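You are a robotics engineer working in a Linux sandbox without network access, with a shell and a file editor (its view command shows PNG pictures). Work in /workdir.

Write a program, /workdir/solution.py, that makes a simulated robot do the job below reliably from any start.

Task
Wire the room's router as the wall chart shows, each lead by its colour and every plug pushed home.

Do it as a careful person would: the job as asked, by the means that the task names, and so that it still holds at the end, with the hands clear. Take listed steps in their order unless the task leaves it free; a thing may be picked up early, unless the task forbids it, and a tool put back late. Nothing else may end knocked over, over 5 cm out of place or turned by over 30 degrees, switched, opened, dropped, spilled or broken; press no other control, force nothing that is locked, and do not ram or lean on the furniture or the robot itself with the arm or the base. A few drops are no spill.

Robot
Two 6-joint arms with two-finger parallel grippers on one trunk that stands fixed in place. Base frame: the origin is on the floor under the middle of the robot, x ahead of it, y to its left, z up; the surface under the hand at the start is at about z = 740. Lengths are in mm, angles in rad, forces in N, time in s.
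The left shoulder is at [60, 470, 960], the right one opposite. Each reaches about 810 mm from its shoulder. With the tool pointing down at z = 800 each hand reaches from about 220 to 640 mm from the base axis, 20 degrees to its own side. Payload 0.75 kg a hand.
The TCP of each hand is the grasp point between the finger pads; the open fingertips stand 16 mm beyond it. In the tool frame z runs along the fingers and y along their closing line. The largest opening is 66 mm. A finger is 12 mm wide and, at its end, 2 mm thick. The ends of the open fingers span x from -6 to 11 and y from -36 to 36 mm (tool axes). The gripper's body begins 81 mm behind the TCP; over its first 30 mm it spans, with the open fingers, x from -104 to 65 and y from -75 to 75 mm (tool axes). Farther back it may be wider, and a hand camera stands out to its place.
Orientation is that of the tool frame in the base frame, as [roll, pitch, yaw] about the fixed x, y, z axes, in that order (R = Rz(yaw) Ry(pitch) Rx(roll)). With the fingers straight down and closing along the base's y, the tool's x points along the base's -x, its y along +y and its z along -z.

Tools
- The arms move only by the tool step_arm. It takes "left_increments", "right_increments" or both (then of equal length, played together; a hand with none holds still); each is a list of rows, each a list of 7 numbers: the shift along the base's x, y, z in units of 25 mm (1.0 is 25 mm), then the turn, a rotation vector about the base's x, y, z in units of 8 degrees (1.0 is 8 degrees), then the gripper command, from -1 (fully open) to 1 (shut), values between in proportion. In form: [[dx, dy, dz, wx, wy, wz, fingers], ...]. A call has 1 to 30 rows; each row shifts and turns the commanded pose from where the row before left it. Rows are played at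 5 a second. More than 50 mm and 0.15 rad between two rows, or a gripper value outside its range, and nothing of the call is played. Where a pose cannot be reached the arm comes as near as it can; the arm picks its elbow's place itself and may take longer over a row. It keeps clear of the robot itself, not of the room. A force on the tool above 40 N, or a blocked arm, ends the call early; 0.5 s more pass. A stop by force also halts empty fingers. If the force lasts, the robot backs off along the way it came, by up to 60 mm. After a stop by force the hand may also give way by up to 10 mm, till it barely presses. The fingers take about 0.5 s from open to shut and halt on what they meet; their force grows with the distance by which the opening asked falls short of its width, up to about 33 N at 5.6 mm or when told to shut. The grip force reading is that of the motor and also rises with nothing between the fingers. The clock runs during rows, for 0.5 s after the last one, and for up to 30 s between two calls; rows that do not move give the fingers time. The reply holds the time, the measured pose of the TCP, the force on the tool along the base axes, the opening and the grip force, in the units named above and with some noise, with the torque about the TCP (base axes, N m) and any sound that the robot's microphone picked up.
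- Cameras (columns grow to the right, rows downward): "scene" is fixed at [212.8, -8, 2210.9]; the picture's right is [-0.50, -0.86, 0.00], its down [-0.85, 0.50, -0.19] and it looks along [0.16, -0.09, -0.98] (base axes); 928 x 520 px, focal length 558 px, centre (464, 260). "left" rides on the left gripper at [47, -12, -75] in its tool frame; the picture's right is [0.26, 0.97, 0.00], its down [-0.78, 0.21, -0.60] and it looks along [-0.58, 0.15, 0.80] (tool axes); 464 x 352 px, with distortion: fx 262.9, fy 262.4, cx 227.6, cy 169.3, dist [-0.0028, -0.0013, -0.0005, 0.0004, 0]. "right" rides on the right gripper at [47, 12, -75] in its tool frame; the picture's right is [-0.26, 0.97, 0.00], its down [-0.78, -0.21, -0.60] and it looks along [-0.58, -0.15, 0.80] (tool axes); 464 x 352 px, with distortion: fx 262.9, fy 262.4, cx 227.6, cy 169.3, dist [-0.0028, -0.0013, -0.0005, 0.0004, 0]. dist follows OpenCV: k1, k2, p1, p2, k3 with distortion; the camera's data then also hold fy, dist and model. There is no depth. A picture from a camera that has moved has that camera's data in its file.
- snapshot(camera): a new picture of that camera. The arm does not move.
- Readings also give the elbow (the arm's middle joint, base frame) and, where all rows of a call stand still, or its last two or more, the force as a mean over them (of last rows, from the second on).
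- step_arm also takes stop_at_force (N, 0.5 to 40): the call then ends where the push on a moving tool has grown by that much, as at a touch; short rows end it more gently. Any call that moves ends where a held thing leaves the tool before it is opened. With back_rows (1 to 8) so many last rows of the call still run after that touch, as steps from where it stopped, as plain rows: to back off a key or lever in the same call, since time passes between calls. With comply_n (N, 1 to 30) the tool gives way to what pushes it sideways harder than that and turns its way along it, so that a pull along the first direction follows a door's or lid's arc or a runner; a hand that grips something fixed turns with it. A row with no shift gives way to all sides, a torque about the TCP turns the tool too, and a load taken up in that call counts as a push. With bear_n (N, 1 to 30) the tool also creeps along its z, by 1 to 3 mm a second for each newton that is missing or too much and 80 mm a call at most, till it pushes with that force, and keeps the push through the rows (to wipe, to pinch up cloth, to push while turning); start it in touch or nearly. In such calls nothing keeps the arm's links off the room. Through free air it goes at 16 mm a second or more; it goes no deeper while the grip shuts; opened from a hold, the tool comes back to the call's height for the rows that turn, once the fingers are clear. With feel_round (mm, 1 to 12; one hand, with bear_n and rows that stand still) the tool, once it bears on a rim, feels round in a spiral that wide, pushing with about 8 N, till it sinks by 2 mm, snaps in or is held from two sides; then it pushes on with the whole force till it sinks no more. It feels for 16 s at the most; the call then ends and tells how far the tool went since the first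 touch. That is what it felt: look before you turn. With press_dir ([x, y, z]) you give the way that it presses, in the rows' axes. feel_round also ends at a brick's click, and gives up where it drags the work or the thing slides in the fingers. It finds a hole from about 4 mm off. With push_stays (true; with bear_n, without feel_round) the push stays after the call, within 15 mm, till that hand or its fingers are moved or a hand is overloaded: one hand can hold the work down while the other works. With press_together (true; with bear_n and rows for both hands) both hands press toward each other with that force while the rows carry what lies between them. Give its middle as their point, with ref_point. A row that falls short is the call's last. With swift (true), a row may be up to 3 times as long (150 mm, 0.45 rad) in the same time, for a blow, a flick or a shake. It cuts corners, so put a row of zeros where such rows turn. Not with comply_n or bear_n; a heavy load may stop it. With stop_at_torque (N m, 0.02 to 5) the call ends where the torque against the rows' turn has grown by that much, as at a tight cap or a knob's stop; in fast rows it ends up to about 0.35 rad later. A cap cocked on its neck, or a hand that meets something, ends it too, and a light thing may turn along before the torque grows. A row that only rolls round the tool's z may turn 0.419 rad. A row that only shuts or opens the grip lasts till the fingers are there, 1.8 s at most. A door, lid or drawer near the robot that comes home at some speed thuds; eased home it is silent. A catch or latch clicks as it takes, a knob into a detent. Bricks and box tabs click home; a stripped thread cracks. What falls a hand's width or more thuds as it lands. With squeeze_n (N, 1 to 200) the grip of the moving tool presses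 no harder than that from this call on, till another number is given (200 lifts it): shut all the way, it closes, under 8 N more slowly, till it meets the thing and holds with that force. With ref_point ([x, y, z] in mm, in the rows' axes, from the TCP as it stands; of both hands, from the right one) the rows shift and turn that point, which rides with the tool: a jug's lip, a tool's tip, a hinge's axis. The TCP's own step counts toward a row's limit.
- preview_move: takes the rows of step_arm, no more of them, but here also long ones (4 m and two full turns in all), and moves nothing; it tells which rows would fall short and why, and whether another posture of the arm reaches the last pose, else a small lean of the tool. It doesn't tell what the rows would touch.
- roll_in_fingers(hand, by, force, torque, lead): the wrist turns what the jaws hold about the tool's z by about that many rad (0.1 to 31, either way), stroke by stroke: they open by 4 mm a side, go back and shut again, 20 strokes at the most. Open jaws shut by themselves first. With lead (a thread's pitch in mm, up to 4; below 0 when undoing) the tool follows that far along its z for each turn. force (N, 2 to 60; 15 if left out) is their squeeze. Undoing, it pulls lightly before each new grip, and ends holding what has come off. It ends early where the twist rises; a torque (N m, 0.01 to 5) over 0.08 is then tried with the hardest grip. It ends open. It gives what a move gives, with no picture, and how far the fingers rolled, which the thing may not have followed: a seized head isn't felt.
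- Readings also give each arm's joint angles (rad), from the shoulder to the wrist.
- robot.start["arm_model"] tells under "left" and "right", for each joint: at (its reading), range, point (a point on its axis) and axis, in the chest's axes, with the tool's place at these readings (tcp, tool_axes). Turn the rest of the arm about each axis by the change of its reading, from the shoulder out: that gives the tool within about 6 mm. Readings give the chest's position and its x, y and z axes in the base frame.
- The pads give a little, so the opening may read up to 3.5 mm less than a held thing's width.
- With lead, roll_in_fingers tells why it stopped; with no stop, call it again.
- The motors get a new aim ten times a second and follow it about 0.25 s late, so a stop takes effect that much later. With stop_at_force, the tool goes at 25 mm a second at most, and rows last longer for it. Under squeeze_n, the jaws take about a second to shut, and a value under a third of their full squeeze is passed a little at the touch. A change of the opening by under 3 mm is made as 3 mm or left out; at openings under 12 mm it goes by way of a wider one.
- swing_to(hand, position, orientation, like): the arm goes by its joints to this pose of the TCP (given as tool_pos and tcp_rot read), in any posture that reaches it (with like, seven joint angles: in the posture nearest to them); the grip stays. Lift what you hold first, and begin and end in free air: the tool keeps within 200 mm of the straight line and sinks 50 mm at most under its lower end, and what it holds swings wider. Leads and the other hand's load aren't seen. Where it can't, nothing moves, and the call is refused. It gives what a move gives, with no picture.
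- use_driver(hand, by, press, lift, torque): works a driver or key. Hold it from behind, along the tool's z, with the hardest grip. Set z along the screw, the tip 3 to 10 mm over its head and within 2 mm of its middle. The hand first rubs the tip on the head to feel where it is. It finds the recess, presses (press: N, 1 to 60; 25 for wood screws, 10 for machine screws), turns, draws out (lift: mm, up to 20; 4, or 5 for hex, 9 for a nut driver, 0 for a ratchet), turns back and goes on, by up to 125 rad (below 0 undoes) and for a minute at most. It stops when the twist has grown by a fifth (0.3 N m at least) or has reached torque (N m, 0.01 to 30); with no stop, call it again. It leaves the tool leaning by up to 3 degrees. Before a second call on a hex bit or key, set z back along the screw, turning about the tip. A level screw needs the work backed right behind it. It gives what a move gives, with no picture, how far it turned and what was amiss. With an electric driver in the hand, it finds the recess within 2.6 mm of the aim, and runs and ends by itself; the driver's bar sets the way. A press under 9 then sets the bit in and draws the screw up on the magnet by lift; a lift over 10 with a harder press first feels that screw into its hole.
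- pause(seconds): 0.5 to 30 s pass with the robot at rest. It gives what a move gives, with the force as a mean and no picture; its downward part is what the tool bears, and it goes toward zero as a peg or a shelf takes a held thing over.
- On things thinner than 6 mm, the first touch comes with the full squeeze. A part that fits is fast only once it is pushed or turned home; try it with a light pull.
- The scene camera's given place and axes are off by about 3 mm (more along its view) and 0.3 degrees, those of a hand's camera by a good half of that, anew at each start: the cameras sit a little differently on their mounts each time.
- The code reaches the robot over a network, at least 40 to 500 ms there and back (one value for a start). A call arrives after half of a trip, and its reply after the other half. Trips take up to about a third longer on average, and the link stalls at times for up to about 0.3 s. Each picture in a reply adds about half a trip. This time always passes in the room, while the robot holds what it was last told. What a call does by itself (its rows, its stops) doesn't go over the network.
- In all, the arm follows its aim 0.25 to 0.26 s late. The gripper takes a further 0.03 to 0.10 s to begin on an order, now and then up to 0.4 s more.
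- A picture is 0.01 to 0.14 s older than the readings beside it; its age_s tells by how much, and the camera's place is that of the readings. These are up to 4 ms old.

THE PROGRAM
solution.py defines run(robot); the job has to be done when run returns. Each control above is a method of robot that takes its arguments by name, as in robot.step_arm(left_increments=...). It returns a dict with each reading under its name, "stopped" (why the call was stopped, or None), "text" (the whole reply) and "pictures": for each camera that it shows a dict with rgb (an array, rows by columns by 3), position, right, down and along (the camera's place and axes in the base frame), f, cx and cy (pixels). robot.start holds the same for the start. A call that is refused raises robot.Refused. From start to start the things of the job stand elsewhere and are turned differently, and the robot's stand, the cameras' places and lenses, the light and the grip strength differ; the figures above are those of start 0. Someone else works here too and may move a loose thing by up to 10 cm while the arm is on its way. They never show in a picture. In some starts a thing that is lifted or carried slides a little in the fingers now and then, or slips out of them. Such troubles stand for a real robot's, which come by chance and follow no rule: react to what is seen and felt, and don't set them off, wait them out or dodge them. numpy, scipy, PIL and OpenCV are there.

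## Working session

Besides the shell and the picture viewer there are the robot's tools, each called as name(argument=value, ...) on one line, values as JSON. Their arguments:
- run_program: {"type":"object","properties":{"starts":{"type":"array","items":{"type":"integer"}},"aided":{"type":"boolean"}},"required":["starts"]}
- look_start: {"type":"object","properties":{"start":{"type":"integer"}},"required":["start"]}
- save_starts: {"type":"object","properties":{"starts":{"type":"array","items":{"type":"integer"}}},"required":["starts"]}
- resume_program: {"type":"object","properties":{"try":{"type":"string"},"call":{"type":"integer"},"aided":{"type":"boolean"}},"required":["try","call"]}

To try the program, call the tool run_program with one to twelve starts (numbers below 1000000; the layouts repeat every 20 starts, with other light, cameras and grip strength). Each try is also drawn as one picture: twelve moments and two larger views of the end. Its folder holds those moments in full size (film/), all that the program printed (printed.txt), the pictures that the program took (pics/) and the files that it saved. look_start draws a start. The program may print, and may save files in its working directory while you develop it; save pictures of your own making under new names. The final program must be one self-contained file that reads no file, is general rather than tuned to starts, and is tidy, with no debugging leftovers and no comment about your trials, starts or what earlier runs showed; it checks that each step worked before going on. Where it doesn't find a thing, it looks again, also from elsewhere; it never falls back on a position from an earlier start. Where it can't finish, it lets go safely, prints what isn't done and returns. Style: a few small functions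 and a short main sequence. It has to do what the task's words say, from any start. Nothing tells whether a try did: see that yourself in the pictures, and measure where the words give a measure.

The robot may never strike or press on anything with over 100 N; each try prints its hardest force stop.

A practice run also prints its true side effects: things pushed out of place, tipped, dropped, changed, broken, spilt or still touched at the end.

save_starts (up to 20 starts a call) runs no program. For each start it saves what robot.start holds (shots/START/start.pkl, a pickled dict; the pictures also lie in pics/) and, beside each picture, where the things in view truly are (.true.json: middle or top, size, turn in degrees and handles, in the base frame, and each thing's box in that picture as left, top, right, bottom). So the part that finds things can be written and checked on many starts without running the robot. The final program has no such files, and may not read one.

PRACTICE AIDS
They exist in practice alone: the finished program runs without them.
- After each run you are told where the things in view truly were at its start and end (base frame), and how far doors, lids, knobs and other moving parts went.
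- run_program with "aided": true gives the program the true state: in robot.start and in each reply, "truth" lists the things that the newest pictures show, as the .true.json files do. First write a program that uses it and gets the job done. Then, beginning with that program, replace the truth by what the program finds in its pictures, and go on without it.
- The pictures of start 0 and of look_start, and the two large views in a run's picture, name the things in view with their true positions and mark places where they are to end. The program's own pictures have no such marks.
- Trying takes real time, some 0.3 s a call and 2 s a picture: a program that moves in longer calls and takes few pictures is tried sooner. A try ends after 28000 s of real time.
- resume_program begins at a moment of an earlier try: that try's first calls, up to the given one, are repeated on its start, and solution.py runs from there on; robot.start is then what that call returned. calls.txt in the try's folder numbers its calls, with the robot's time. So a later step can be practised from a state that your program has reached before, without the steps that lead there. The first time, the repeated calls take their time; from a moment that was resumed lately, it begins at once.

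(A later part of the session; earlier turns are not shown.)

```bash
cd /workdir && cat src/p2*.py src/p3*.py
```

```text
# ---------------------------------------------------------------- finding plugs

Plug = namedtuple("Plug", "colour place heading score")  # place: the middle of its body; heading: of its nose, degrees
Shape = namedtuple("Shape", "half_length width nose")

COLOURS = ("blue", "green", "yellow", "black")
LYING_HEIGHT = 7.0
TABLE_FRONT, TABLE_LEFT, TABLE_RIGHT = -290, 455, -440


def shape_of(colour):
    return Shape(15, 14, 10) if colour == "black" else Shape(14, 16, 14)


def box(low, high):
    return np.array(np.meshgrid(*zip(low, high))).reshape(3, -1).T


def cone(*rings):
    """Points round the x axis, for each (x, radius)."""
    angles = np.linspace(0, 2 * np.pi, 12, endpoint=False)
    return np.array([[x, radius * np.cos(a), radius * np.sin(a)] for x, radius in rings for a in angles])


def plug_solids(colour):
    """Body, sleeve and the start of the cable; then the nose and more cable, which may look like anything."""
    half, width, nose = shape_of(colour)
    body = cone((-half, 6.9), (half, 6.9)) if colour == "black" else box((-half, -7.8, -6.8), (half, 7.8, 6.8))
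    return ([body, cone((-half, 4), (-half - 11, 2.6)), cone((-half - 11, 2), (-half - 22, 2))],
            [cone((half + 2.5, 3), (half + nose, 3)), cone((-half - 22, 4), (-half - 30, 4))])


def device_solids(margin):
    return [box((-margin, d.y - d.width / 2 - margin, 0), (d.depth, d.y + d.width / 2 + margin, DEVICE_HEIGHT))
            for d in DEVICES.values()]


def table_pixels(view, also_hidden=()):
    """1 where neither fingers nor devices nor the given solids stand before the table."""
    hidden = np.zeros(view.grey.shape, np.uint8)
    for solid in [*device_solids(1), *also_hidden]:
        cv2.fillConvexPoly(hidden, cv2.convexHull(np.round(view.project(solid)).astype(np.int32)), 1)
    return view.clear() * (1 - hidden)


def balance_white(view):
    spots = grid(np.array([-140, 0, 0]), Y, X, 430, 130, 8)
    table = view.sample(view.rgb, spots)[view.sample(table_pixels(view), spots) > 0.99]
    if len(table) > 100:
        view.calibration.white = np.median(table, axis=0)


def colour_maps(view):
    """For each colour of lead, how much each pixel looks like it; a plug stands out from the table by about 1."""
    red, green, blue = np.log(cv2.GaussianBlur(view.rgb, (0, 0), 0.6) / view.calibration.white + 0.05).transpose(2, 0, 1)
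    tints = {"blue": (blue - red - 0.25) / 0.5, "green": (green - np.maximum(red, blue) - 0.1) / 0.3,
             "yellow": (np.minimum(red, green + 0.15) - blue - 0.35) / 0.5}
    maps = {colour: np.clip(tint, 0, 1).astype(np.float32) for colour, tint in tints.items()}
    maps["black"] = (np.max([red, green, blue], axis=0) / -1.3).astype(np.float32)
    return maps


def evidence(view, also_hidden=()):
    """For each colour its map, and the pixels that count: those that nothing hides, not even another lead."""
    maps, seen = colour_maps(view), table_pixels(view, also_hidden)
    others = {colour: np.max([maps[c] for c in COLOURS if c not in (colour, "black")], axis=0) for colour in COLOURS}
    return {colour: (maps[colour], seen * (others[colour] < 0.5)) for colour in COLOURS}


def slopes(image):
    smooth = cv2.GaussianBlur(image, (0, 0), 0.8)
    return np.dstack([cv2.Sobel(smooth, cv2.CV_32F, 1, 0, scale=0.125), cv2.Sobel(smooth, cv2.CV_32F, 0, 1, scale=0.125)])


def plug_edges(colour, place, heading, eye, step):
    """The edges of a plug as seen from the eye, on the level plane through its place."""
    half = round(52 / step)
    drawn = []
    for solids in plug_solids(colour):
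        layers = []
        for solid in solids:
            rays = place + solid @ turn(2, np.radians(heading)).T - eye
            flat = eye + rays * (place[2] - eye[2]) / rays[:, 2:] - place
            layers.append(draw([cv2.convexHull((half - flat[:, 1::-1] / step).astype(np.float32))], (2 * half + 1,) * 2))
        drawn.append(np.max(layers, axis=0))
    edges = slopes(drawn[0]) * (1 - drawn[1] * (1 - drawn[0]))[..., None]
    return edges / np.linalg.norm(edges, axis=2).sum()


def fit_plug(view, colour, maps, place, headings, step, reach):
    """The plug that fits best within reach of a place, at one of the headings; its score is the share of edges seen."""
    eye = view.pose()[0]
    tint, seen = (view.sample(m, grid(place, -Y, -X, 52 + reach, 52 + reach, step)) for m in maps)
    edges = slopes(tint)
    edges *= seen[..., None] / np.hypot(np.linalg.norm(edges, axis=2, keepdims=True), 0.06)
    plugs = []
    for heading in headings:
        score, shift = peak(cv2.matchTemplate(edges, plug_edges(colour, place, heading, eye, step), cv2.TM_CCORR))
        plugs.append(Plug(colour, place - step * np.r_[shift[::-1], 0], (heading + 180) % 360 - 180, score))
    return max(plugs, key=lambda plug: plug.score)


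def find_plugs(view, colours, also_hidden=()):
    """The plugs of these colours that lie on the table in plain sight."""
    spots = grid(np.array([-125, (TABLE_LEFT + TABLE_RIGHT) / 2, LYING_HEIGHT]), -Y, -X,
                 (TABLE_LEFT - TABLE_RIGHT) / 2, 165, 2)
    maps, plugs = evidence(view, also_hidden), []
    for colour in colours:
        tint, seen = (view.sample(m, spots) for m in maps[colour])
        bulk = cv2.blur(cv2.morphologyEx(tint * seen, cv2.MORPH_TOPHAT, np.ones((15, 15))) * seen, (6, 6))
        for _ in range(10):
            row, column = np.unravel_index(bulk.argmax(), bulk.shape)
            if bulk[row, column] < 0.45:
                break
            cv2.circle(bulk, (int(column), int(row)), 9, 0, -1)
            rough = fit_plug(view, colour, maps[colour], spots[row, column], np.arange(-180, 180, 12), 1.6, 18)
            if rough.score > 0.4:
                headings = rough.heading + np.add.outer([0, 180], np.arange(-8, 9, 2)).ravel()
                plugs.append(fit_plug(view, colour, maps[colour], rough.place, headings, 0.8, 6))
    return distinct([plug for plug in plugs if plug.score > 0.5])


def distinct(plugs):
    """The best sighting of each plug, best first."""
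    kept = []
    for plug in sorted(plugs, key=lambda p: -p.score):
        if not any(k.colour == plug.colour and distance(k.place, plug.place) < 20 for k in kept):
            kept.append(plug)
    return kept


def distance(a, b):
    return float(np.linalg.norm(np.subtract(a, b)[:2]))
# ---------------------------------------------------------------- moving

OPEN, NARROW = 66.0, 28.0


class Setback(Exception):
    """A step did not work out; the table is looked over anew."""


class Arm:
    """One arm. Its joints are soft and stick, so the command has to lead the readings."""
    SLACK = np.array([0.0015, 0.0155, 0.009, 0.002, 0.003, 0.001])  # rad that a moving joint trails its command
    STIFFNESS = np.array([78, 350, 300, 62, 150, 12]) * 1000  # N mm / rad

    def __init__(self, robot, hand):
        self.robot, self.hand = robot, hand
        self.calibration = Calibration(hand, robot.start)
        self.joints = inverse(hand, *read_pose(robot.start, hand))
        self.lead = np.zeros(6)
        self.opening = self.width = OPEN
        self.force = np.zeros(3)
        self.sounds = []

    def pose(self):
        return self.calibration.tool(self.joints)

    def held(self, point):
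        """Where a point of the tool frame is."""
        place, axes = self.pose()
        return place + axes @ point

    def reaches(self, place, axes):
        """Whether the pose can be had with the elbow and the wrist well bent."""
        _, lift, elbow, roll, wrist, spin = self.calibration.joints(place, axes)
        return lift < -0.19 and 0.42 < elbow < 2.45 and 0.33 < wrist < 2.0 and abs(roll) < 1.9 and abs(spin) < 2.7

    def send(self, *changes, pace=30, rest=1):
        """Changes the commanded joint angles leg by leg, the tool going straight and at most so many mm a row."""
        rows = []
        for change in changes:
            aim = self.joints + self.lead
            (here, axes, _), (there, new_axes, _) = forward(self.hand, aim), forward(self.hand, aim + change)
            whole = np.r_[(there - here) / 25, Rotation.from_matrix(new_axes @ axes.T).as_rotvec(degrees=True) / 8]
            count = 1 + int(np.pi / 2 * max(np.linalg.norm(whole[:3]) * 25 / pace, np.linalg.norm(whole[3:]) / 0.9))
            shares = [*np.diff(-np.cos(np.linspace(0, np.pi, count + 1))) / 2, *[0] * rest]
            rows += [[*(whole * share).tolist(), 1 - 2 * self.opening / OPEN] for share in shares]
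            self.lead = self.lead + change
        for first in range(0, len(rows), 30):
            try:
                self.take(self.robot.step_arm(**{self.hand + "_increments": rows[first:first + 30]}))
            except self.robot.Refused as refusal:
                self.lead = np.zeros(6)
                raise Setback(f"a move of the {self.hand} arm was refused: {refusal}")

    def take(self, reply):
        joints = inverse(self.hand, *read_pose(reply, self.hand))
        self.lead, self.joints = self.lead - (joints - self.joints), joints
        self.width, self.force = reply[self.hand + "_width"], np.array(reply[self.hand + "_ft_force"])
        self.sounds += [line for line in reply["text"].splitlines() if line.startswith("heard")]
        if reply["stopped"]:
            self.lead = np.zeros(6)
            raise Setback(f"the {self.hand} arm was stopped: {reply['stopped']}")

    def step_to(self, place, axes, pace=30):
        """One go at a pose in free air, with each joint's slack taken up; none is turned back for a trifle."""
        way = self.calibration.joints(place, axes) - self.joints
        idle = (way * self.lead < 0) & (abs(way) < self.SLACK / 8)
        self.send(np.where(idle, 0, way + np.sign(way) * self.SLACK - self.lead), pace=pace)

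    def move(self, place, axes, pace=30, within=8.0):
        """Goes to a pose, with further goes while it is not within so many mm and nothing bears the hand."""
        for _ in range(3):
            self.step_to(place, axes, pace)
            if self.force[2] > 7:
                break
            self.lead = np.clip(self.lead, -self.SLACK, self.SLACK)
            if np.linalg.norm(self.pose()[0] - place) < within:
                break

    def glide(self, places, axes):
        """Goes through places along a line. The joints' slack is averaged on the way, so no jolt is chased."""
        self.step_to(places[0], axes, pace=8)
        slack = self.lead
        for count, place in enumerate(places[1:], 2):
            self.send(self.calibration.joints(place, axes) - self.joints + slack - self.lead, pace=5)
            slack = slack + (self.lead - slack) / count
            LOG("   glide", self.pose()[0] - place, self.force)

    def shove(self, point, line, axes, force):
        """Pushes a held point along a line in x with about this force, and eases off; returns the x that it is at."""
        place, now, hinges = forward(self.hand, self.joints + self.calibration.offsets)
        motion = np.array([np.r_[np.cross(axis, place + now @ point - pivot), axis] for pivot, axis in hinges]).T
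        slack = np.sign(np.linalg.solve(motion, np.eye(6)[0])) * self.SLACK
        way = self.calibration.joints(np.r_[self.held(point)[0], line[1:]] - axes @ point, axes) - self.joints
        give = motion[0] / self.STIFFNESS
        self.send(way + slack + force * give - self.lead, (4 - force) * give, pace=14, rest=3)
        LOG("   push", force, self.held(point) - line, self.force)
        return self.held(point)[0]

    def relax(self):
        """Takes the command back to where the arm is, so that it no longer presses."""
        self.send(-self.lead, pace=10)

    def grip(self, opening):
        self.opening = opening
        self.send(np.zeros(6), rest=4)

    def picture(self):
        return View(self.calibration, self.robot.snapshot(camera=self.hand)["pictures"][self.hand])

    def look(self):
        """A picture with the fingers open, which also refines the calibration."""
        view = self.picture()
        sight_labels(view)
        balance_white(view)
        return view
```

```bash
cd /workdir && cat src/p5*.py src/p6*.py
```

```text
# ---------------------------------------------------------------- handling a plug

PAD = np.array([1.5, 0, 16.5])  # the middle of the fingers' ends, in the tool frame
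WATCHED = np.array([-22, 0, 90])  # where a thing shows well between the open fingers, in the tool frame
AERIALS = box((78, -245, 0), (220, -185, 145))
CARRY_HEIGHT = 70
SEARCH = [(0, -0.3), (0, -1.9), (0, 1.3), (1.5, -0.3), (-1.5, -0.3), (0, -3.5), (0, 2.9)]  # y and z round a socket


class Grasp:
    """A way to hold a plug from above and behind: by a place along it (from its body's middle) and at a tilt."""

    def __init__(self, arm, plug, along, tilt):
        self.arm, self.plug, self.along, self.tilt = arm, plug, along, tilt
        self.colour, self.shape = plug.colour, shape_of(plug.colour)
        self.level = tool_axes(0, tilt)
        ends = 2.0 + 5.5 * abs(np.sin(np.radians(tilt)))  # their height over the table
        self.body = PAD - self.level.T @ [along, 0, ends - LYING_HEIGHT]  # the body's middle in the tool frame

    def pose(self, place, heading=0):
        """The tool's pose when the plug is at this place."""
        axes = tool_axes(heading, self.tilt)
        return place - axes @ self.body, axes

    def watch_pose(self):
        axes = tool_axes(self.plug.heading, self.tilt)
        return self.plug.place - axes @ WATCHED, axes

    def nose(self):
        return self.body + self.level.T @ X * (self.shape.half_length + self.shape.nose)

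    def can_hold_at(self, place, heading=0):
        pose = self.pose(place, heading)
        return self.arm.reaches(*pose) and clears_devices(*pose, NARROW)

    def can_take(self):
        return (self.can_hold_at(self.plug.place, self.plug.heading)
                and self.arm.reaches(*self.watch_pose()) and clears_devices(*self.watch_pose(), OPEN))

    def check(self):
        by_body = self.along > -self.shape.half_length
        if not (-3.5 < self.arm.width - self.shape.width < 1 if by_body else 1 < self.arm.width < 10):
            raise Setback(f"the fingers are {self.arm.width} mm apart, so the {self.colour} plug is not between them")


def clears_devices(place, axes, opening):
    """Whether the fingers and the gripper's body keep off the devices."""
    slices = [(16.5 - h, -4 - 0.16 * h, 7 + 0.25 * h, opening / 2 + 2 + 0.45 * h) for h in range(0, 51, 10)]
    slices += [(z, -22, 30, opening / 2 + 50) for z in (-42, -60)] + [(z, -104, 65, 75) for z in (-81, -111)]
    hand = np.array([[x, share * side, z] for z, *xs, side in slices for x in xs for share in np.linspace(-1, 1, 7)])
    points = place + hand @ axes.T
    return not any(((points > solid.min(axis=0)) & (points < solid.max(axis=0) + 4 * Z)).all(axis=1).any()
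                   for solid in [*device_solids(3), AERIALS])


def come_down(grasp, place, heading, heights=(26, 12, 4, 0)):
    """Lowers the hand in ever shorter steps, so that it lands gently and where it should."""
    place, axes = grasp.pose(place, heading)
    slope = Z - 0.3 * turn(2, np.radians(heading))[:, 0]
    for height in heights:
        grasp.arm.move(place + height * slope, axes, pace=4 + height / 2, within=4 + height / 8)
        LOG("   down", height, axes.T @ (grasp.arm.pose()[0] - place - height * slope), grasp.arm.force)
        if grasp.arm.force[2] > 7:
            return grasp.arm.relax()


def clasp(grasp, plug):
    """Brings the fingers down on both sides of the plug and shuts them."""
    arm = grasp.arm
    arm.opening = NARROW
    come_down(grasp, plug.place, plug.heading)
    arm.grip(0)
    grasp.check()
    place, axes = arm.pose()
    grasp.body = axes.T @ (plug.place - place) * [1, 0, 1]
    LOG("took", arm.width, grasp.body)


def pick(grasp, hidden):
    """Looks at the plug once more from nearby and takes it."""
    arm, plug = grasp.arm, grasp.plug
    arm.move(*grasp.watch_pose())
    view = arm.look()
    headings = plug.heading + np.arange(-12, 13, 1.5)
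    near = fit_plug(view, plug.colour, evidence(view, hidden)[plug.colour], plug.place, headings, 0.6, 12)
    LOG("watch", near.place - plug.place, near.heading - plug.heading, round(near.score, 2), round(plug.score, 2))
    if near.score < 0.55 * plug.score:
        raise Setback(f"the {plug.colour} plug is no longer where it was")
    clasp(grasp, near)


def carry(grasp, spot, heading=0):
    """Takes the held plug over the other leads to above a spot."""
    here, axes = grasp.arm.pose()
    lifted = np.array([min(here[0] - 10, -50), here[1], grasp.pose(LYING_HEIGHT * Z)[0][2] + CARRY_HEIGHT])
    grasp.arm.move(lifted, axes, pace=20, within=15)
    grasp.arm.move(*grasp.pose(np.r_[spot[:2], LYING_HEIGHT + CARRY_HEIGHT], heading), pace=20, within=15)


def let_go(arm):
    """Opens the fingers and draws them off what they held."""
    arm.grip(max(arm.opening, NARROW))
    place, axes = arm.pose()
    arm.move(place + 30 * Z - 10 * axes[:, 2], axes, pace=15, within=15)
    arm.opening = OPEN
    arm.move(place + 70 * Z - 30 * axes[:, 2], axes, within=15)


def settle(grasp, spot):
    """Lets the held plug lie down flat on a bare spot of the table, between the fingers, and grips it anew."""
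    arm = grasp.arm
    grasp.body = Grasp(arm, grasp.plug, grasp.along, grasp.tilt).body
    come_down(grasp, spot, 0, heights=(26, 13, 5))
    arm.grip(grasp.shape.width + 4)
    come_down(grasp, spot, 0, heights=[0])
    arm.grip(0)
    grasp.check()
    place, axes = arm.pose()
    grasp.body = axes.T @ (np.r_[arm.held(grasp.body)[:2], LYING_HEIGHT] - place) * [1, 0, 1]
    arm.move(*grasp.pose(spot + 26 * Z), pace=10)


def line_up(grasp, socket):
    """Holds the plug before the socket and sees exactly where both are; returns the socket's mouth."""
    arm, label = grasp.arm, FRONT_LABELS[SOCKETS.index(socket)]
    mouth = np.array([0, socket.y, SOCKET_HEIGHT])
    for gap in (30, 19):
        arm.move(mouth + gap * (0.08 * Z - X) - grasp.level @ grasp.nose(), grasp.level, pace=gap / 2, within=6)
    grasp.check()
    view = arm.picture()
    tint = colour_maps(view)[grasp.colour]
    plug = fit_plug(view, grasp.colour, (tint, np.ones_like(tint)), arm.held(grasp.body), [0], 0.4, 14)
    found = find_label(view, label, 4)
    LOG("held", plug.place - arm.held(grasp.body), round(plug.score, 2), "label", None if found is None else found - label.centre)
    if plug.score < 0.35:
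        raise Setback(f"the {grasp.colour} plug does not sit well between the fingers")
    grasp.body = grasp.body + arm.pose()[1].T @ (plug.place - arm.held(grasp.body))
    return mouth if found is None else mouth + found - label.centre


def push_home(grasp, line):
    """Pushes harder each time, as long as the nose seems to be in the socket; tells whether it has snapped in."""
    arm, heard = grasp.arm, len(grasp.arm.sounds)
    for force, least_depth in ((14, 1.5), (21, 3), (24, 3.5), (27, 0)):
        depth = arm.shove(grasp.nose(), line, grasp.level, force)
        snapped = any("snap" in sound for sound in arm.sounds[heard:])
        if snapped or depth < least_depth:
            break
    LOG("pushed", force, arm.held(grasp.nose()) - line, arm.force, arm.sounds[heard:])
    arm.relax()
    return snapped


def insert(grasp, socket, offsets):
    """Tries the socket at these offsets (y, z) from where it is seen; tells whether the plug has gone home."""
    for offset in offsets:
        aim = line_up(grasp, socket) + np.r_[0, offset]
        grasp.arm.glide([aim + x * X - grasp.level @ grasp.nose() for x in (-14, -10, -6.5, -3, 3)], grasp.level)
        LOG("poke", offset, grasp.arm.held(grasp.nose()) - aim)
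        if push_home(grasp, aim):
            return True
        grasp.arm.move(aim - 22 * X - grasp.level @ grasp.nose(), grasp.level, pace=8)
    return False
# ---------------------------------------------------------------- looking over the table

TABLE = grid(np.array([-125, (TABLE_LEFT + TABLE_RIGHT) / 2, 3.0]), Y, X, (TABLE_LEFT - TABLE_RIGHT) / 2, 165, 2)


def home_of(colour, socket):
    return np.array([-shape_of(colour).half_length, socket.y, SOCKET_HEIGHT])


def rest(arm):
    """Lifts the hand out of the way, to its own side."""
    place = np.array([360, 360 * SIDE[arm.hand], 960]) - arm.calibration.origin
    if np.linalg.norm(arm.pose()[0] - place) > 30:
        arm.move(place, tool_axes(0, 5), pace=40, within=20)


def find_bearings(arm):
    """Looks at the devices from several places until the arm knows where it stands."""
    views = []
    for y, height in ((200, 1000), (60, 1000), (20, 940), (330, 980), (130, 920)):
        arm.move(np.array([400, y * SIDE[arm.hand], height]) - arm.calibration.origin, tool_axes(0, 30), pace=40)
        views.append(arm.picture())
        if len(views) > 1 and sight_fingertips(views) and any(find_row(view) for view in views[::-1]):
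            break
    else:
        return False
    for view in views:
        sight_labels(view)
    for wanted, tilt in ((80, 25), (300, 12)):
        socket = min(SOCKETS, key=lambda s: abs(s.y + arm.calibration.origin[1] - wanted * SIDE[arm.hand]))
        arm.move(np.array([-90, socket.y, 85]), tool_axes(0, tilt), pace=40)
        arm.look()
    return True


class Workplace:
    """The two arms, of which one works at a time, and what is known to be plugged in."""

    def __init__(self, robot):
        self.arms = {hand: Arm(robot, hand) for hand in SIDE}
        self.wiring = {}  # colour: its two sockets, the left one first
        self.plugged = {}  # socket: the colour of the plug that was put to it
        self.checked = set()  # the sockets whose plugs were then found to be home
        self.last_seen = {colour: [] for colour in COLOURS}  # the y of each loose plug

    def use(self, arm):
        for other in self.arms.values():
            if other is not arm:
                rest(other)
        return arm

    def side_of(self, y):
        """The arm on whose side of the robot this y lies."""
        return self.arms["left" if y + self.arms["left"].calibration.origin[1] > 0 else "right"]

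    def hidden(self):
        """The bodies of the plugs that are home."""
        return [home_of(colour, socket) + box((-26, -11, -10), (16, 11, 10)) for socket, colour in self.plugged.items()]

    def survey(self, low, high, tilt=0, beside=()):
        """Views of the table from y = low to high, except from where the given ones were taken."""
        low, high = max(low - 10, TABLE_RIGHT + 40), min(high + 10, TABLE_LEFT - 40)
        stops = np.linspace(low, high, 1 + int(np.ceil((high - low) / 125)))
        stops = [y for y in stops if all(abs(view.pose()[0][1] - y) > 55 for view in beside)]
        views = []
        for arm in sorted(self.arms.values(), key=lambda a: SIDE[a.hand] * a.pose()[0][1]):
            own = [y for y in stops if self.side_of(y) is arm]
            for y in sorted(own, key=lambda y: SIDE[arm.hand] * y):
                self.use(arm).move(np.array([-175 + 4 * tilt, y, 200]), tool_axes(0, tilt), pace=45, within=20)
                views.append(arm.look())
        return views


class Clutter:
    """How much of the table is taken up by each lead, as far as the views show it."""

    def __init__(self, views, hidden):
        total, seen = {colour: 0 for colour in COLOURS}, 0
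        for view in views:
            visible = view.sample(table_pixels(view, hidden), TABLE)
            seen = seen + visible
            for colour, tint in colour_maps(view).items():
                tint = view.sample(tint, TABLE)
                if colour == "black":
                    tint = np.clip(cv2.morphologyEx(tint * visible, cv2.MORPH_TOPHAT, np.ones((11, 11))) * 3 - 1.2, 0, 1)
                total[colour] = total[colour] + tint * visible
        self.maps = {colour: total[colour] / np.maximum(seen, 0.5) for colour in COLOURS}
        self.maps["black"] *= 1 - cv2.dilate(np.max([self.maps[c] for c in COLOURS if c != "black"], axis=0), None)
        self.unseen = (seen < 0.5).astype(np.float32)

    def share(self, but, place, heading, half_length, half_width):
        """The share of a rectangle that leads of other colours cover; what was not seen counts a little."""
        taken = np.max([self.maps[c] for c in COLOURS if c != but] + [0.1 * self.unseen], axis=0)
        along, across, _ = turn(2, np.radians(heading)).T
        cells = (grid(place, across, along, half_width, half_length, 2) - TABLE[0, 0])[..., 1::-1] / 2
        return float(cv2.remap(taken, cells.astype(np.float32), None, cv2.INTER_LINEAR).mean())
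```

```bash
cd /workdir && cat src/p7*.py src/z_dev.py dev/build.sh dev/lg.sh dev/rl.py dev/top.py dev/track.py
```

```text
# ---------------------------------------------------------------- planning

End = namedtuple("End", "plug socket goal anchor side")  # goal: a y; anchor: the other plug's place; side: 1 if left

SPAN = 320  # the farthest that the two plugs of a lead are laid apart
TILTS = (20, 25, 15, 30, 10, 35, 5, 40, 0, -10)
ANYWHERE = (TABLE_RIGHT + 45, TABLE_LEFT - 45)


def strain(end, spot):
    """By how much the lead would be too taut, or crossed, with this end at the spot."""
    return max(distance(spot, end.anchor) - SPAN, 0) + max(50 - end.side * (spot[1] - end.anchor[1]), 0)


def grasps(arm, plug, clutter, alongs):
    """Ways to take the plug, those first whose fingers come down clear of other leads."""
    nose = turn(2, np.radians(plug.heading))[:, 0]
    crowd = {a: clutter.share(plug.colour, plug.place + a * nose, plug.heading, 8, 18) for a in alongs}
    ways = [Grasp(arm, plug, along, tilt) for along in sorted(alongs, key=lambda a: crowd[a] + 0.01 * alongs.index(a))
            for tilt in TILTS]
    return [grasp for grasp in ways if grasp.can_take()]


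def plan_insertion(place, ends, clutter):
    """A grasp that takes a loose plug straight to its socket."""
    for end in ends:
        home = home_of(end.plug.colour, end.socket)
        if end.goal == end.socket.y and strain(end, home) == 0:
            for grasp in grasps(place.side_of(end.goal), end.plug, clutter, (-3, -8, 2)):
                if all(grasp.can_hold_at(home + offset) for offset in (0 * X, -45 * X, 50 * Z - 45 * X)):
                    return grasp, end.socket
    return None


def plan_carry(place, ends, clutter):
    """The grasp, free spot and heading that bring one plug nearest to its goal without straining the lead."""
    def cost(end, spot):
        arm = place.side_of(end.goal)
        beyond = SIDE[arm.hand] * (spot[1] + arm.calibration.origin[1]) < 5 + 0.4 * (spot[0] + 150)
        return abs(spot[1] - end.goal) + 0.2 * abs(spot[0] + 90) + 150 * (beyond and abs(spot[1] - end.goal) > 40)

    options = []
    for end in ends:
        now = cost(end, end.plug.place) + 60 * (strain(end, end.goal * Y) == 0)
        for spot in grid(np.array([-110, sum(ANYWHERE) / 2, LYING_HEIGHT]), Y, X, np.ptp(ANYWHERE) / 2, 50, 10).reshape(-1, 3):
            heading = np.clip(0.15 * (spot[1] - end.plug.place[1]), -30, 30)
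            if strain(end, spot) < 30:
                crowd = clutter.share(end.plug.colour, spot, heading, 30, 20)
                options.append((cost(end, spot) + 1200 * crowd + 10 * strain(end, spot) - now, end, spot, heading))
    able = {(end.side, arm): grasps(arm, end.plug, clutter, (-3, -8, 2)) or grasps(arm, end.plug, clutter, (-20, -32))
            for end in ends for arm in place.arms.values()}
    for _, end, spot, heading in sorted(options, key=lambda option: option[0]):
        for arm in sorted(place.arms.values(), key=lambda arm: arm is not place.side_of(spot[1])):
            if SIDE[arm.hand] * (spot[1] + arm.calibration.origin[1]) > -110:
                for grasp in able[end.side, arm]:
                    if grasp.can_hold_at(spot, heading) and grasp.can_hold_at(spot + CARRY_HEIGHT * Z, heading):
                        return grasp, spot, heading
    raise Setback(f"the {ends[0].plug.colour} lead lies out of reach")


def bare_spot(grasp, socket, clutter):
    """The freest spot before a socket where the held plug can be set down."""
    spots = grid(np.array([-85, socket.y, LYING_HEIGHT]), Y, X, 30, 40, 10).reshape(-1, 3)
    return min([spot for spot in spots if grasp.can_hold_at(spot)] or [spots[len(spots) // 2]],
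               key=lambda spot: 1500 * clutter.share(grasp.colour, spot, 0, 30, 14) + distance(spot, [-60, socket.y, 0]))


def locate(place, colour, count):
    """So many loose plugs of a lead, from left to right, and the views that were taken."""
    views, plugs, around = [], [], place.last_seen[colour]
    searches = [(min(around), max(around), 0)] if around else []
    for search in searches + [(*ANYWHERE, tilt) for tilt in (0, -15, 8)]:
        new = place.survey(*search)
        views += new
        plugs = distinct(plugs + [plug for view in new for plug in find_plugs(view, [colour], place.hidden())])
        LOG("seen", len(new), [(p.place[:2].round(), p.heading, round(p.score, 2)) for p in plugs])
        if len(plugs) >= count and plugs[count - 1].score > 0.68:
            break
    if len(plugs) < count:
        raise Setback(f"a {colour} plug is not to be seen")
    return sorted(plugs[:count], key=lambda plug: -plug.place[1]), views


def loose_ends(place, colour, plugs, stretch):
    """The ends of a lead that are not yet plugged in or, if their socket is outside the stretch, laid within it."""
    sockets = place.wiring[colour]
    loose = dict(zip([socket for socket in sockets if socket not in place.plugged], plugs))
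    ends = []
    for socket, other, side in zip(sockets, sockets[::-1], (1, -1)):
        if socket in loose:
            goal = float(np.clip(socket.y, stretch[0] + 35 * (1 + side), stretch[1] - 35 * (1 - side)))
            anchor = loose[other].place if other in loose else home_of(colour, other)
            ends.append(End(loose[socket], socket, goal, anchor, side))
    waiting = [end.goal != end.socket.y and stretch[0] - 35 < end.plug.place[1] < stretch[1] + 25 for end in ends]
    return [] if all(waiting) else ends


# ---------------------------------------------------------------- the job

def plug_in(place, grasp, socket, clutter):
    """Puts the held plug home. One that lay on other leads, or misses the socket, is first settled in the grip."""
    spot = bare_spot(grasp, socket, clutter)
    askew = clutter.share(grasp.colour, grasp.plug.place, grasp.plug.heading, 28, 13)
    LOG("askew", round(askew, 3), spot)
    carry(grasp, spot)
    for attempt, tries in enumerate((3, len(SEARCH))):
        if attempt or askew > 0.04:
            settle(grasp, spot)
        place.plugged[socket] = grasp.colour
        if insert(grasp, socket, SEARCH[:tries]):
            return let_go(grasp.arm)
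    raise Setback(f"the {grasp.colour} plug does not find the {socket.word} socket of the {socket.device}")


def check_seat(place, socket):
    """Looks whether a plug is home. One that may not be is pushed again; one that is not there is struck off."""
    colour, arm = place.plugged[socket], place.use(place.side_of(socket.y))
    home = Plug(colour, home_of(colour, socket), 0, 1)
    ways = [Grasp(arm, home, -3, tilt) for tilt in sorted(TILTS, key=lambda tilt: abs(tilt - 14))]
    grasp = next((way for way in ways if way.can_take()), ways[0])
    arm.move(*grasp.watch_pose())
    view = arm.look()
    maps = colour_maps(view)[colour], view.clear()
    seated = fit_plug(view, colour, maps, home.place, [0], 0.5, 4)
    anyhow = fit_plug(view, colour, maps, home.place - 4 * X, np.arange(-18, 19, 3), 0.5, 10)
    LOG("seat", socket.device, socket.word, grasp.tilt, seated.place - home.place, round(seated.score, 2), anyhow.place - home.place, anyhow.heading, round(anyhow.score, 2))
    if max(seated.score, anyhow.score) < 0.3:
        del place.plugged[socket]
    elif seated.score > max(0.4, anyhow.score - 0.05) and distance(seated.place, home.place) < 2.5:
        place.checked.add(socket)
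    else:
        del place.plugged[socket]
        clasp(grasp, anyhow if anyhow.score > 0.6 else home)
        place.plugged[socket] = colour
        if not push_home(grasp, home.place) and arm.held(grasp.nose())[0] > grasp.shape.nose - 2.5:
            place.checked.add(socket)
        let_go(arm)


def advance(place, colour, stretch):
    """Checks or moves one plug of a lead; tells whether there was one that needed it."""
    for socket in place.wiring[colour]:
        if socket in place.plugged and socket not in place.checked:
            check_seat(place, socket)
            return True
    free = [socket for socket in place.wiring[colour] if socket not in place.plugged]
    if not free:
        return False
    plugs, views = locate(place, colour, len(free))
    place.last_seen[colour] = [plug.place[1] for plug in plugs]
    ends = loose_ends(place, colour, plugs, stretch)
    if not ends:
        return False
    wanted = [np.clip(end.goal, end.anchor[1] - SPAN, end.anchor[1] + SPAN) for end in ends] + place.last_seen[colour]
    clutter = Clutter(views + place.survey(min(wanted), max(wanted), beside=views), place.hidden())
    grasp, *goal = plan_insertion(place, ends, clutter) or plan_carry(place, ends, clutter)
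    LOG("PLAN", colour, grasp.arm.hand, grasp.plug.place[:2], grasp.plug.heading, grasp.along, grasp.tilt, "->", goal)
    place.use(grasp.arm)
    pick(grasp, place.hidden())
    place.last_seen[colour].remove(grasp.plug.place[1])
    if isinstance(goal[0], Socket):
        plug_in(place, grasp, *goal, clutter)
    else:
        place.last_seen[colour].append(goal[0][1])
        carry(grasp, *goal)
        come_down(grasp, *goal)
        let_go(grasp.arm)
    return True


def recover(arm):
    """Lays down whatever the hand holds, clear of the devices, and lifts the hand."""
    arm.relax()
    here, axes = arm.pose()
    if arm.opening == 0 and arm.width > 1:
        spot = np.array([min(here[0], -85), here[1], here[2]])
        arm.move(spot, axes, pace=10)
        arm.move(np.r_[spot[:2], 7 - (axes @ PAD)[2]], axes, pace=8, within=5)
    if arm.opening < OPEN:
        let_go(arm)


def walk(place, colour, stretch=ANYWHERE):
    """Walks a lead over the table, a plug at a time, and plugs in the ends whose sockets are within the stretch."""
    for _ in range(20):
        try:
            if not advance(place, colour, stretch):
                return
        except Setback as setback:
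            print(setback)
            for arm in place.arms.values():
                recover(arm)


def order_of_work(place):
    """Leads and stretches, in an order in which no lead has to come out from under another.

    Leads that must cross to the right wait at the far left until those of the left half lie beside them.
    """
    plugs = distinct([plug for view in place.survey(*ANYWHERE) for plug in find_plugs(view, COLOURS)])
    way = {}
    for colour, sockets in place.wiring.items():
        place.last_seen[colour] = [plug.place[1] for plug in plugs if plug.colour == colour][:2]
        way[colour] = np.mean([socket.y for socket in sockets]) - np.mean(place.last_seen[colour] or [0])
    leads = sorted(place.wiring, key=lambda colour: abs(way[colour]))
    left = [colour for colour in leads if place.wiring[colour][0].y > 0]
    right = [colour for colour in leads if colour not in left]
    crossing = [colour for colour in right if way[colour] < -200]
    steps = [(colour, (285, ANYWHERE[1])) for colour in crossing] + [(colour, (-10, 216)) for colour in left if crossing]
    return steps + [(colour, ANYWHERE) for colour in (right + left if crossing else left + right)]


def run(robot):
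    place = Workplace(robot)
    for arm in place.arms.values():
        if not find_bearings(place.use(arm)):
            return print("not done: the devices were not found")
        LOG(arm.hand, arm.calibration.origin, np.degrees(arm.calibration.offsets), arm.calibration.mount_shift)
    place.wiring = {c: (SOCKETS[a], SOCKETS[b]) for c, a, b in (("blue", 0, 2), ("green", 4, 6), ("black", 1, 3), ("yellow", 5, 7))}
    for colour, stretch in order_of_work(place):
        LOG("WALK", colour, stretch)
        walk(place, colour, stretch)
    place.checked.clear()
    for colour in place.wiring:
        walk(place, colour)
    for arm in place.arms.values():
        rest(arm)
    for colour, sockets in place.wiring.items():
        for socket in set(sockets) - place.checked:
            print(f"not done: the {colour} plug is not home in the {socket.word} socket of the {socket.device}")
import pickle, traceback
np.set_printoptions(precision=1, suppress=True, linewidth=200, legacy="1.25")
_L = []; _T = []
def LOG(*a):
    _T.append(f"[{_R.n} {_R.t:.0f}] " + " ".join(str(x) for x in a).replace("array", ""))
class _Stop(BaseException): pass
class _Proxy:
    n = 0; t = 0
    def __init__(s, robot): s.robot = robot; s.start = robot.start; s.Refused = robot.Refused
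    def __getattr__(s, name):
        def call(**kw):
            if s.n > 2000: raise _Stop()
            r = getattr(s.robot, name)(**kw); s.n += 1
            s.t = float(r["text"].split("time: ")[1].split()[0]) if "time: " in r["text"] else s.t
            k = {a: b for a, b in r.items() if a != "pictures"}
            if r.get("pictures"): k["pictures"] = {h: dict(p, rgb=None) for h, p in r["pictures"].items()}
            k["call"] = (name, kw); k["cal"] = {h: c.values.copy() for h, c in _C.items()}; k["white"] = {h: c.white for h, c in _C.items()}; _L.append(k)
            ex = [l for l in r["text"].split("\n") if not any(l.startswith(q) for q in ("left", "right", "time", "chest", "taken", "stops so far")) or "reach" in l]
            if ex: LOG("TEXT", ex)
            return r
        return call
_C = {}
_ci = Calibration.__init__
def _init(s, hand, start): _ci(s, hand, start); _C[hand] = s
Calibration.__init__ = _init
_print = print
def print(*a): LOG("PRINT", *a)
_run = run
def run(robot):
    global _R
    _R = _Proxy(robot)
    try: _run(_R)
    except BaseException: LOG("EXC", traceback.format_exc())
    open("log.txt", "w").write("\n".join(_T) + "\n"); pickle.dump(_L, open("log.pkl", "wb"))
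    pickle.dump({k: ({h: dict(p, rgb=None) for h, p in v.items()} if k == "pictures" else v) for k, v in robot.start.items()}, open("st.pkl", "wb"))
    _print("snaps", sum("pushed" in l and "snap" in l for l in _T), "pokes", sum("] poke" in l for l in _T), "plans", sum("PLAN" in l for l in _T), "prints", sum("PRINT" in l for l in _T), "exc", sum("EXC" in l for l in _T), "calls", _R.n)
#!/bin/sh
cd /workdir; python - <<'P'
import glob
s='\n\n'.join(open(f).read() for f in sorted(glob.glob('src/p*.py')))
open('dev/sol.py','w').write(s+'\ndef LOG(*a,**k): pass\n')
open('solution.py','w').write(s+'\n\n'+open('src/z_dev.py').read())
P
python -c "import sys; sys.path.insert(0,'/workdir'); import solution"
#!/bin/sh
# lg.sh RUN : short log
grep -v -e '   push' -e '   glide' -e '   down' -e '] seen' -e 'heard: snap.]$' /workdir/runs/$1/log.txt | cut -c1-${2:-170}
# load a run: L = replies with pictures attached lazily
import sys,pickle,glob,os,json; sys.path.insert(0,'/workdir/dev')
from sol import *
np.set_printoptions(precision=1,suppress=True,linewidth=200)
class Run:
    def __init__(s,name):
        s.dir=f'/workdir/runs/{name}'; s.L=pickle.load(open(s.dir+'/log.pkl','rb'))
        fs=sorted((f for f in glob.glob(s.dir+'/pics/*.png') if not os.path.basename(f).startswith('000')),key=lambda f:int(os.path.basename(f).split('_')[0]))
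        idx=[i for i,r in enumerate(s.L) if r['call'][0]=='snapshot']
        s.files=dict(zip(idx,fs)); s.n=(len(idx),len(fs))
    def start(s):
        if os.path.exists(s.dir+'/st.pkl'): return pickle.load(open(s.dir+'/st.pkl','rb'))
        n=int(s.dir.split('start')[-1])
        return pickle.load(open(f'/workdir/shots/{n%20}/start.pkl','rb'))
    def cal(s,h,i):
        r=s.L[[k for k in s.files if h in s.L[k]['pictures']][0]]
        k=[k for k in s.files if h in s.L[k]['pictures']][0]
        st=dict(s.L[k-1]); st['pictures']=r['pictures']
        c=Calibration(h,st); c.values[:]=s.L[min(i+1,len(s.L)-1)]['cal'][h]
        if 'white' in s.L[0]: c.white=s.L[min(i+1,len(s.L)-1)]['white'][h]
        return c
    def view(s,i):
        h=list(s.L[i]['pictures'])[0]
        return View(s.cal(h,i),dict(s.L[i]['pictures'][h],rgb=cv2.imread(s.files[i])[...,::-1]))
def overlay(v,P,gain=True):
    im=np.ascontiguousarray(np.clip(v.rgb*220/np.percentile(v.rgb,97),0,255).astype(np.uint8))
    for p in P:
        for so in plug_solids(p.colour)[0]:
            cv2.polylines(im,[cv2.convexHull((v.project(p.place+so@turn(2,np.radians(p.heading)).T)*16).astype(np.int32))],True,(255,0,0),1,cv2.LINE_AA,4)
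    im=np.ascontiguousarray(im[::-1,::-1])
    for p in P: cv2.putText(im,'%.2f'%p.score,tuple((np.array([463,351])-v.project(p.place)+[12,0]).astype(int)),0,.45,(255,0,255),1)
    return im
def sheet(ims,cols,name='m.png',scale=1):
    H=max(i.shape[0] for i in ims);W=max(i.shape[1] for i in ims)
    M=np.zeros((-(-len(ims)//cols)*H,cols*W,3),np.uint8)
    for k,i in enumerate(ims): M[k//cols*H:k//cols*H+i.shape[0],k%cols*W:k%cols*W+i.shape[1]]=i
    if scale!=1: M=cv2.resize(M,None,fx=scale,fy=scale,interpolation=cv2.INTER_CUBIC if scale>1 else cv2.INTER_AREA)
    cv2.imwrite('/workdir/view/'+name,M[...,::-1])
# top.py RUN cols a:b a:b ... : top-down mosaic of the open-hand pictures between calls a and b
import sys; sys.path.insert(0,'dev')
from rl import *
def mosaic(R,a,b,step=1.0):
    G=grid(np.array([-130,10,3.0]),-Y,-X,450,170,step); tot=np.zeros(G.shape,np.float32); w=np.zeros(G.shape[:2],np.float32)
    for i in R.files:
        if not a<=i+1<=b: continue
        h=list(R.L[i]['pictures'])[0]; j=i
        while R.L[j]['call'][0]!='step_arm': j-=1
        if R.L[j][h+'_width']<60: continue
        v=R.view(i); m=v.sample(v.clear(),G); e=v.pose()[0]; m=(m>.99)/(np.linalg.norm(G-e,axis=2)/200)**12
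        tot+=v.sample(v.rgb/v.calibration.white*190,G)*m[...,None]; w+=m
    im=np.ascontiguousarray(np.clip(tot/np.maximum(w,1e-9)[...,None],0,255).astype(np.uint8)); cv2.putText(im,f'{a}-{b}',(5,20),0,.6,(255,0,0),2); return im
if __name__=='__main__':
    R=Run(sys.argv[1]); sheet([mosaic(R,*map(int,s.split(':'))) for s in sys.argv[3:]],int(sys.argv[2]))
import sys,pickle; sys.path.insert(0,'dev')
import numpy as np
np.set_printoptions(precision=1,suppress=True,linewidth=200)
L=pickle.load(open(f'runs/{sys.argv[1]}/log.pkl','rb')); a,b=map(int,sys.argv[2:4]); key=sys.argv[4]
last=None
for i,r in enumerate(L):
    if not a<=i<b: continue
    P=[t for t in r.get('truth',[]) if 'plug' in t['name'] and key in t['name']]
    s=' | '.join(f"{np.array(t['centre'])} t{t['tilt']:.0f} h{t['yaw']+90:.0f}" for t in P)
    h='left' if 'left_increments' in r['call'][1] else 'right'
    if s!=last: print(i+1,r['call'][0][:4],h[0],s, r.get(h+'_width'), r.get(h+'_ft_force'))
    last=s
```

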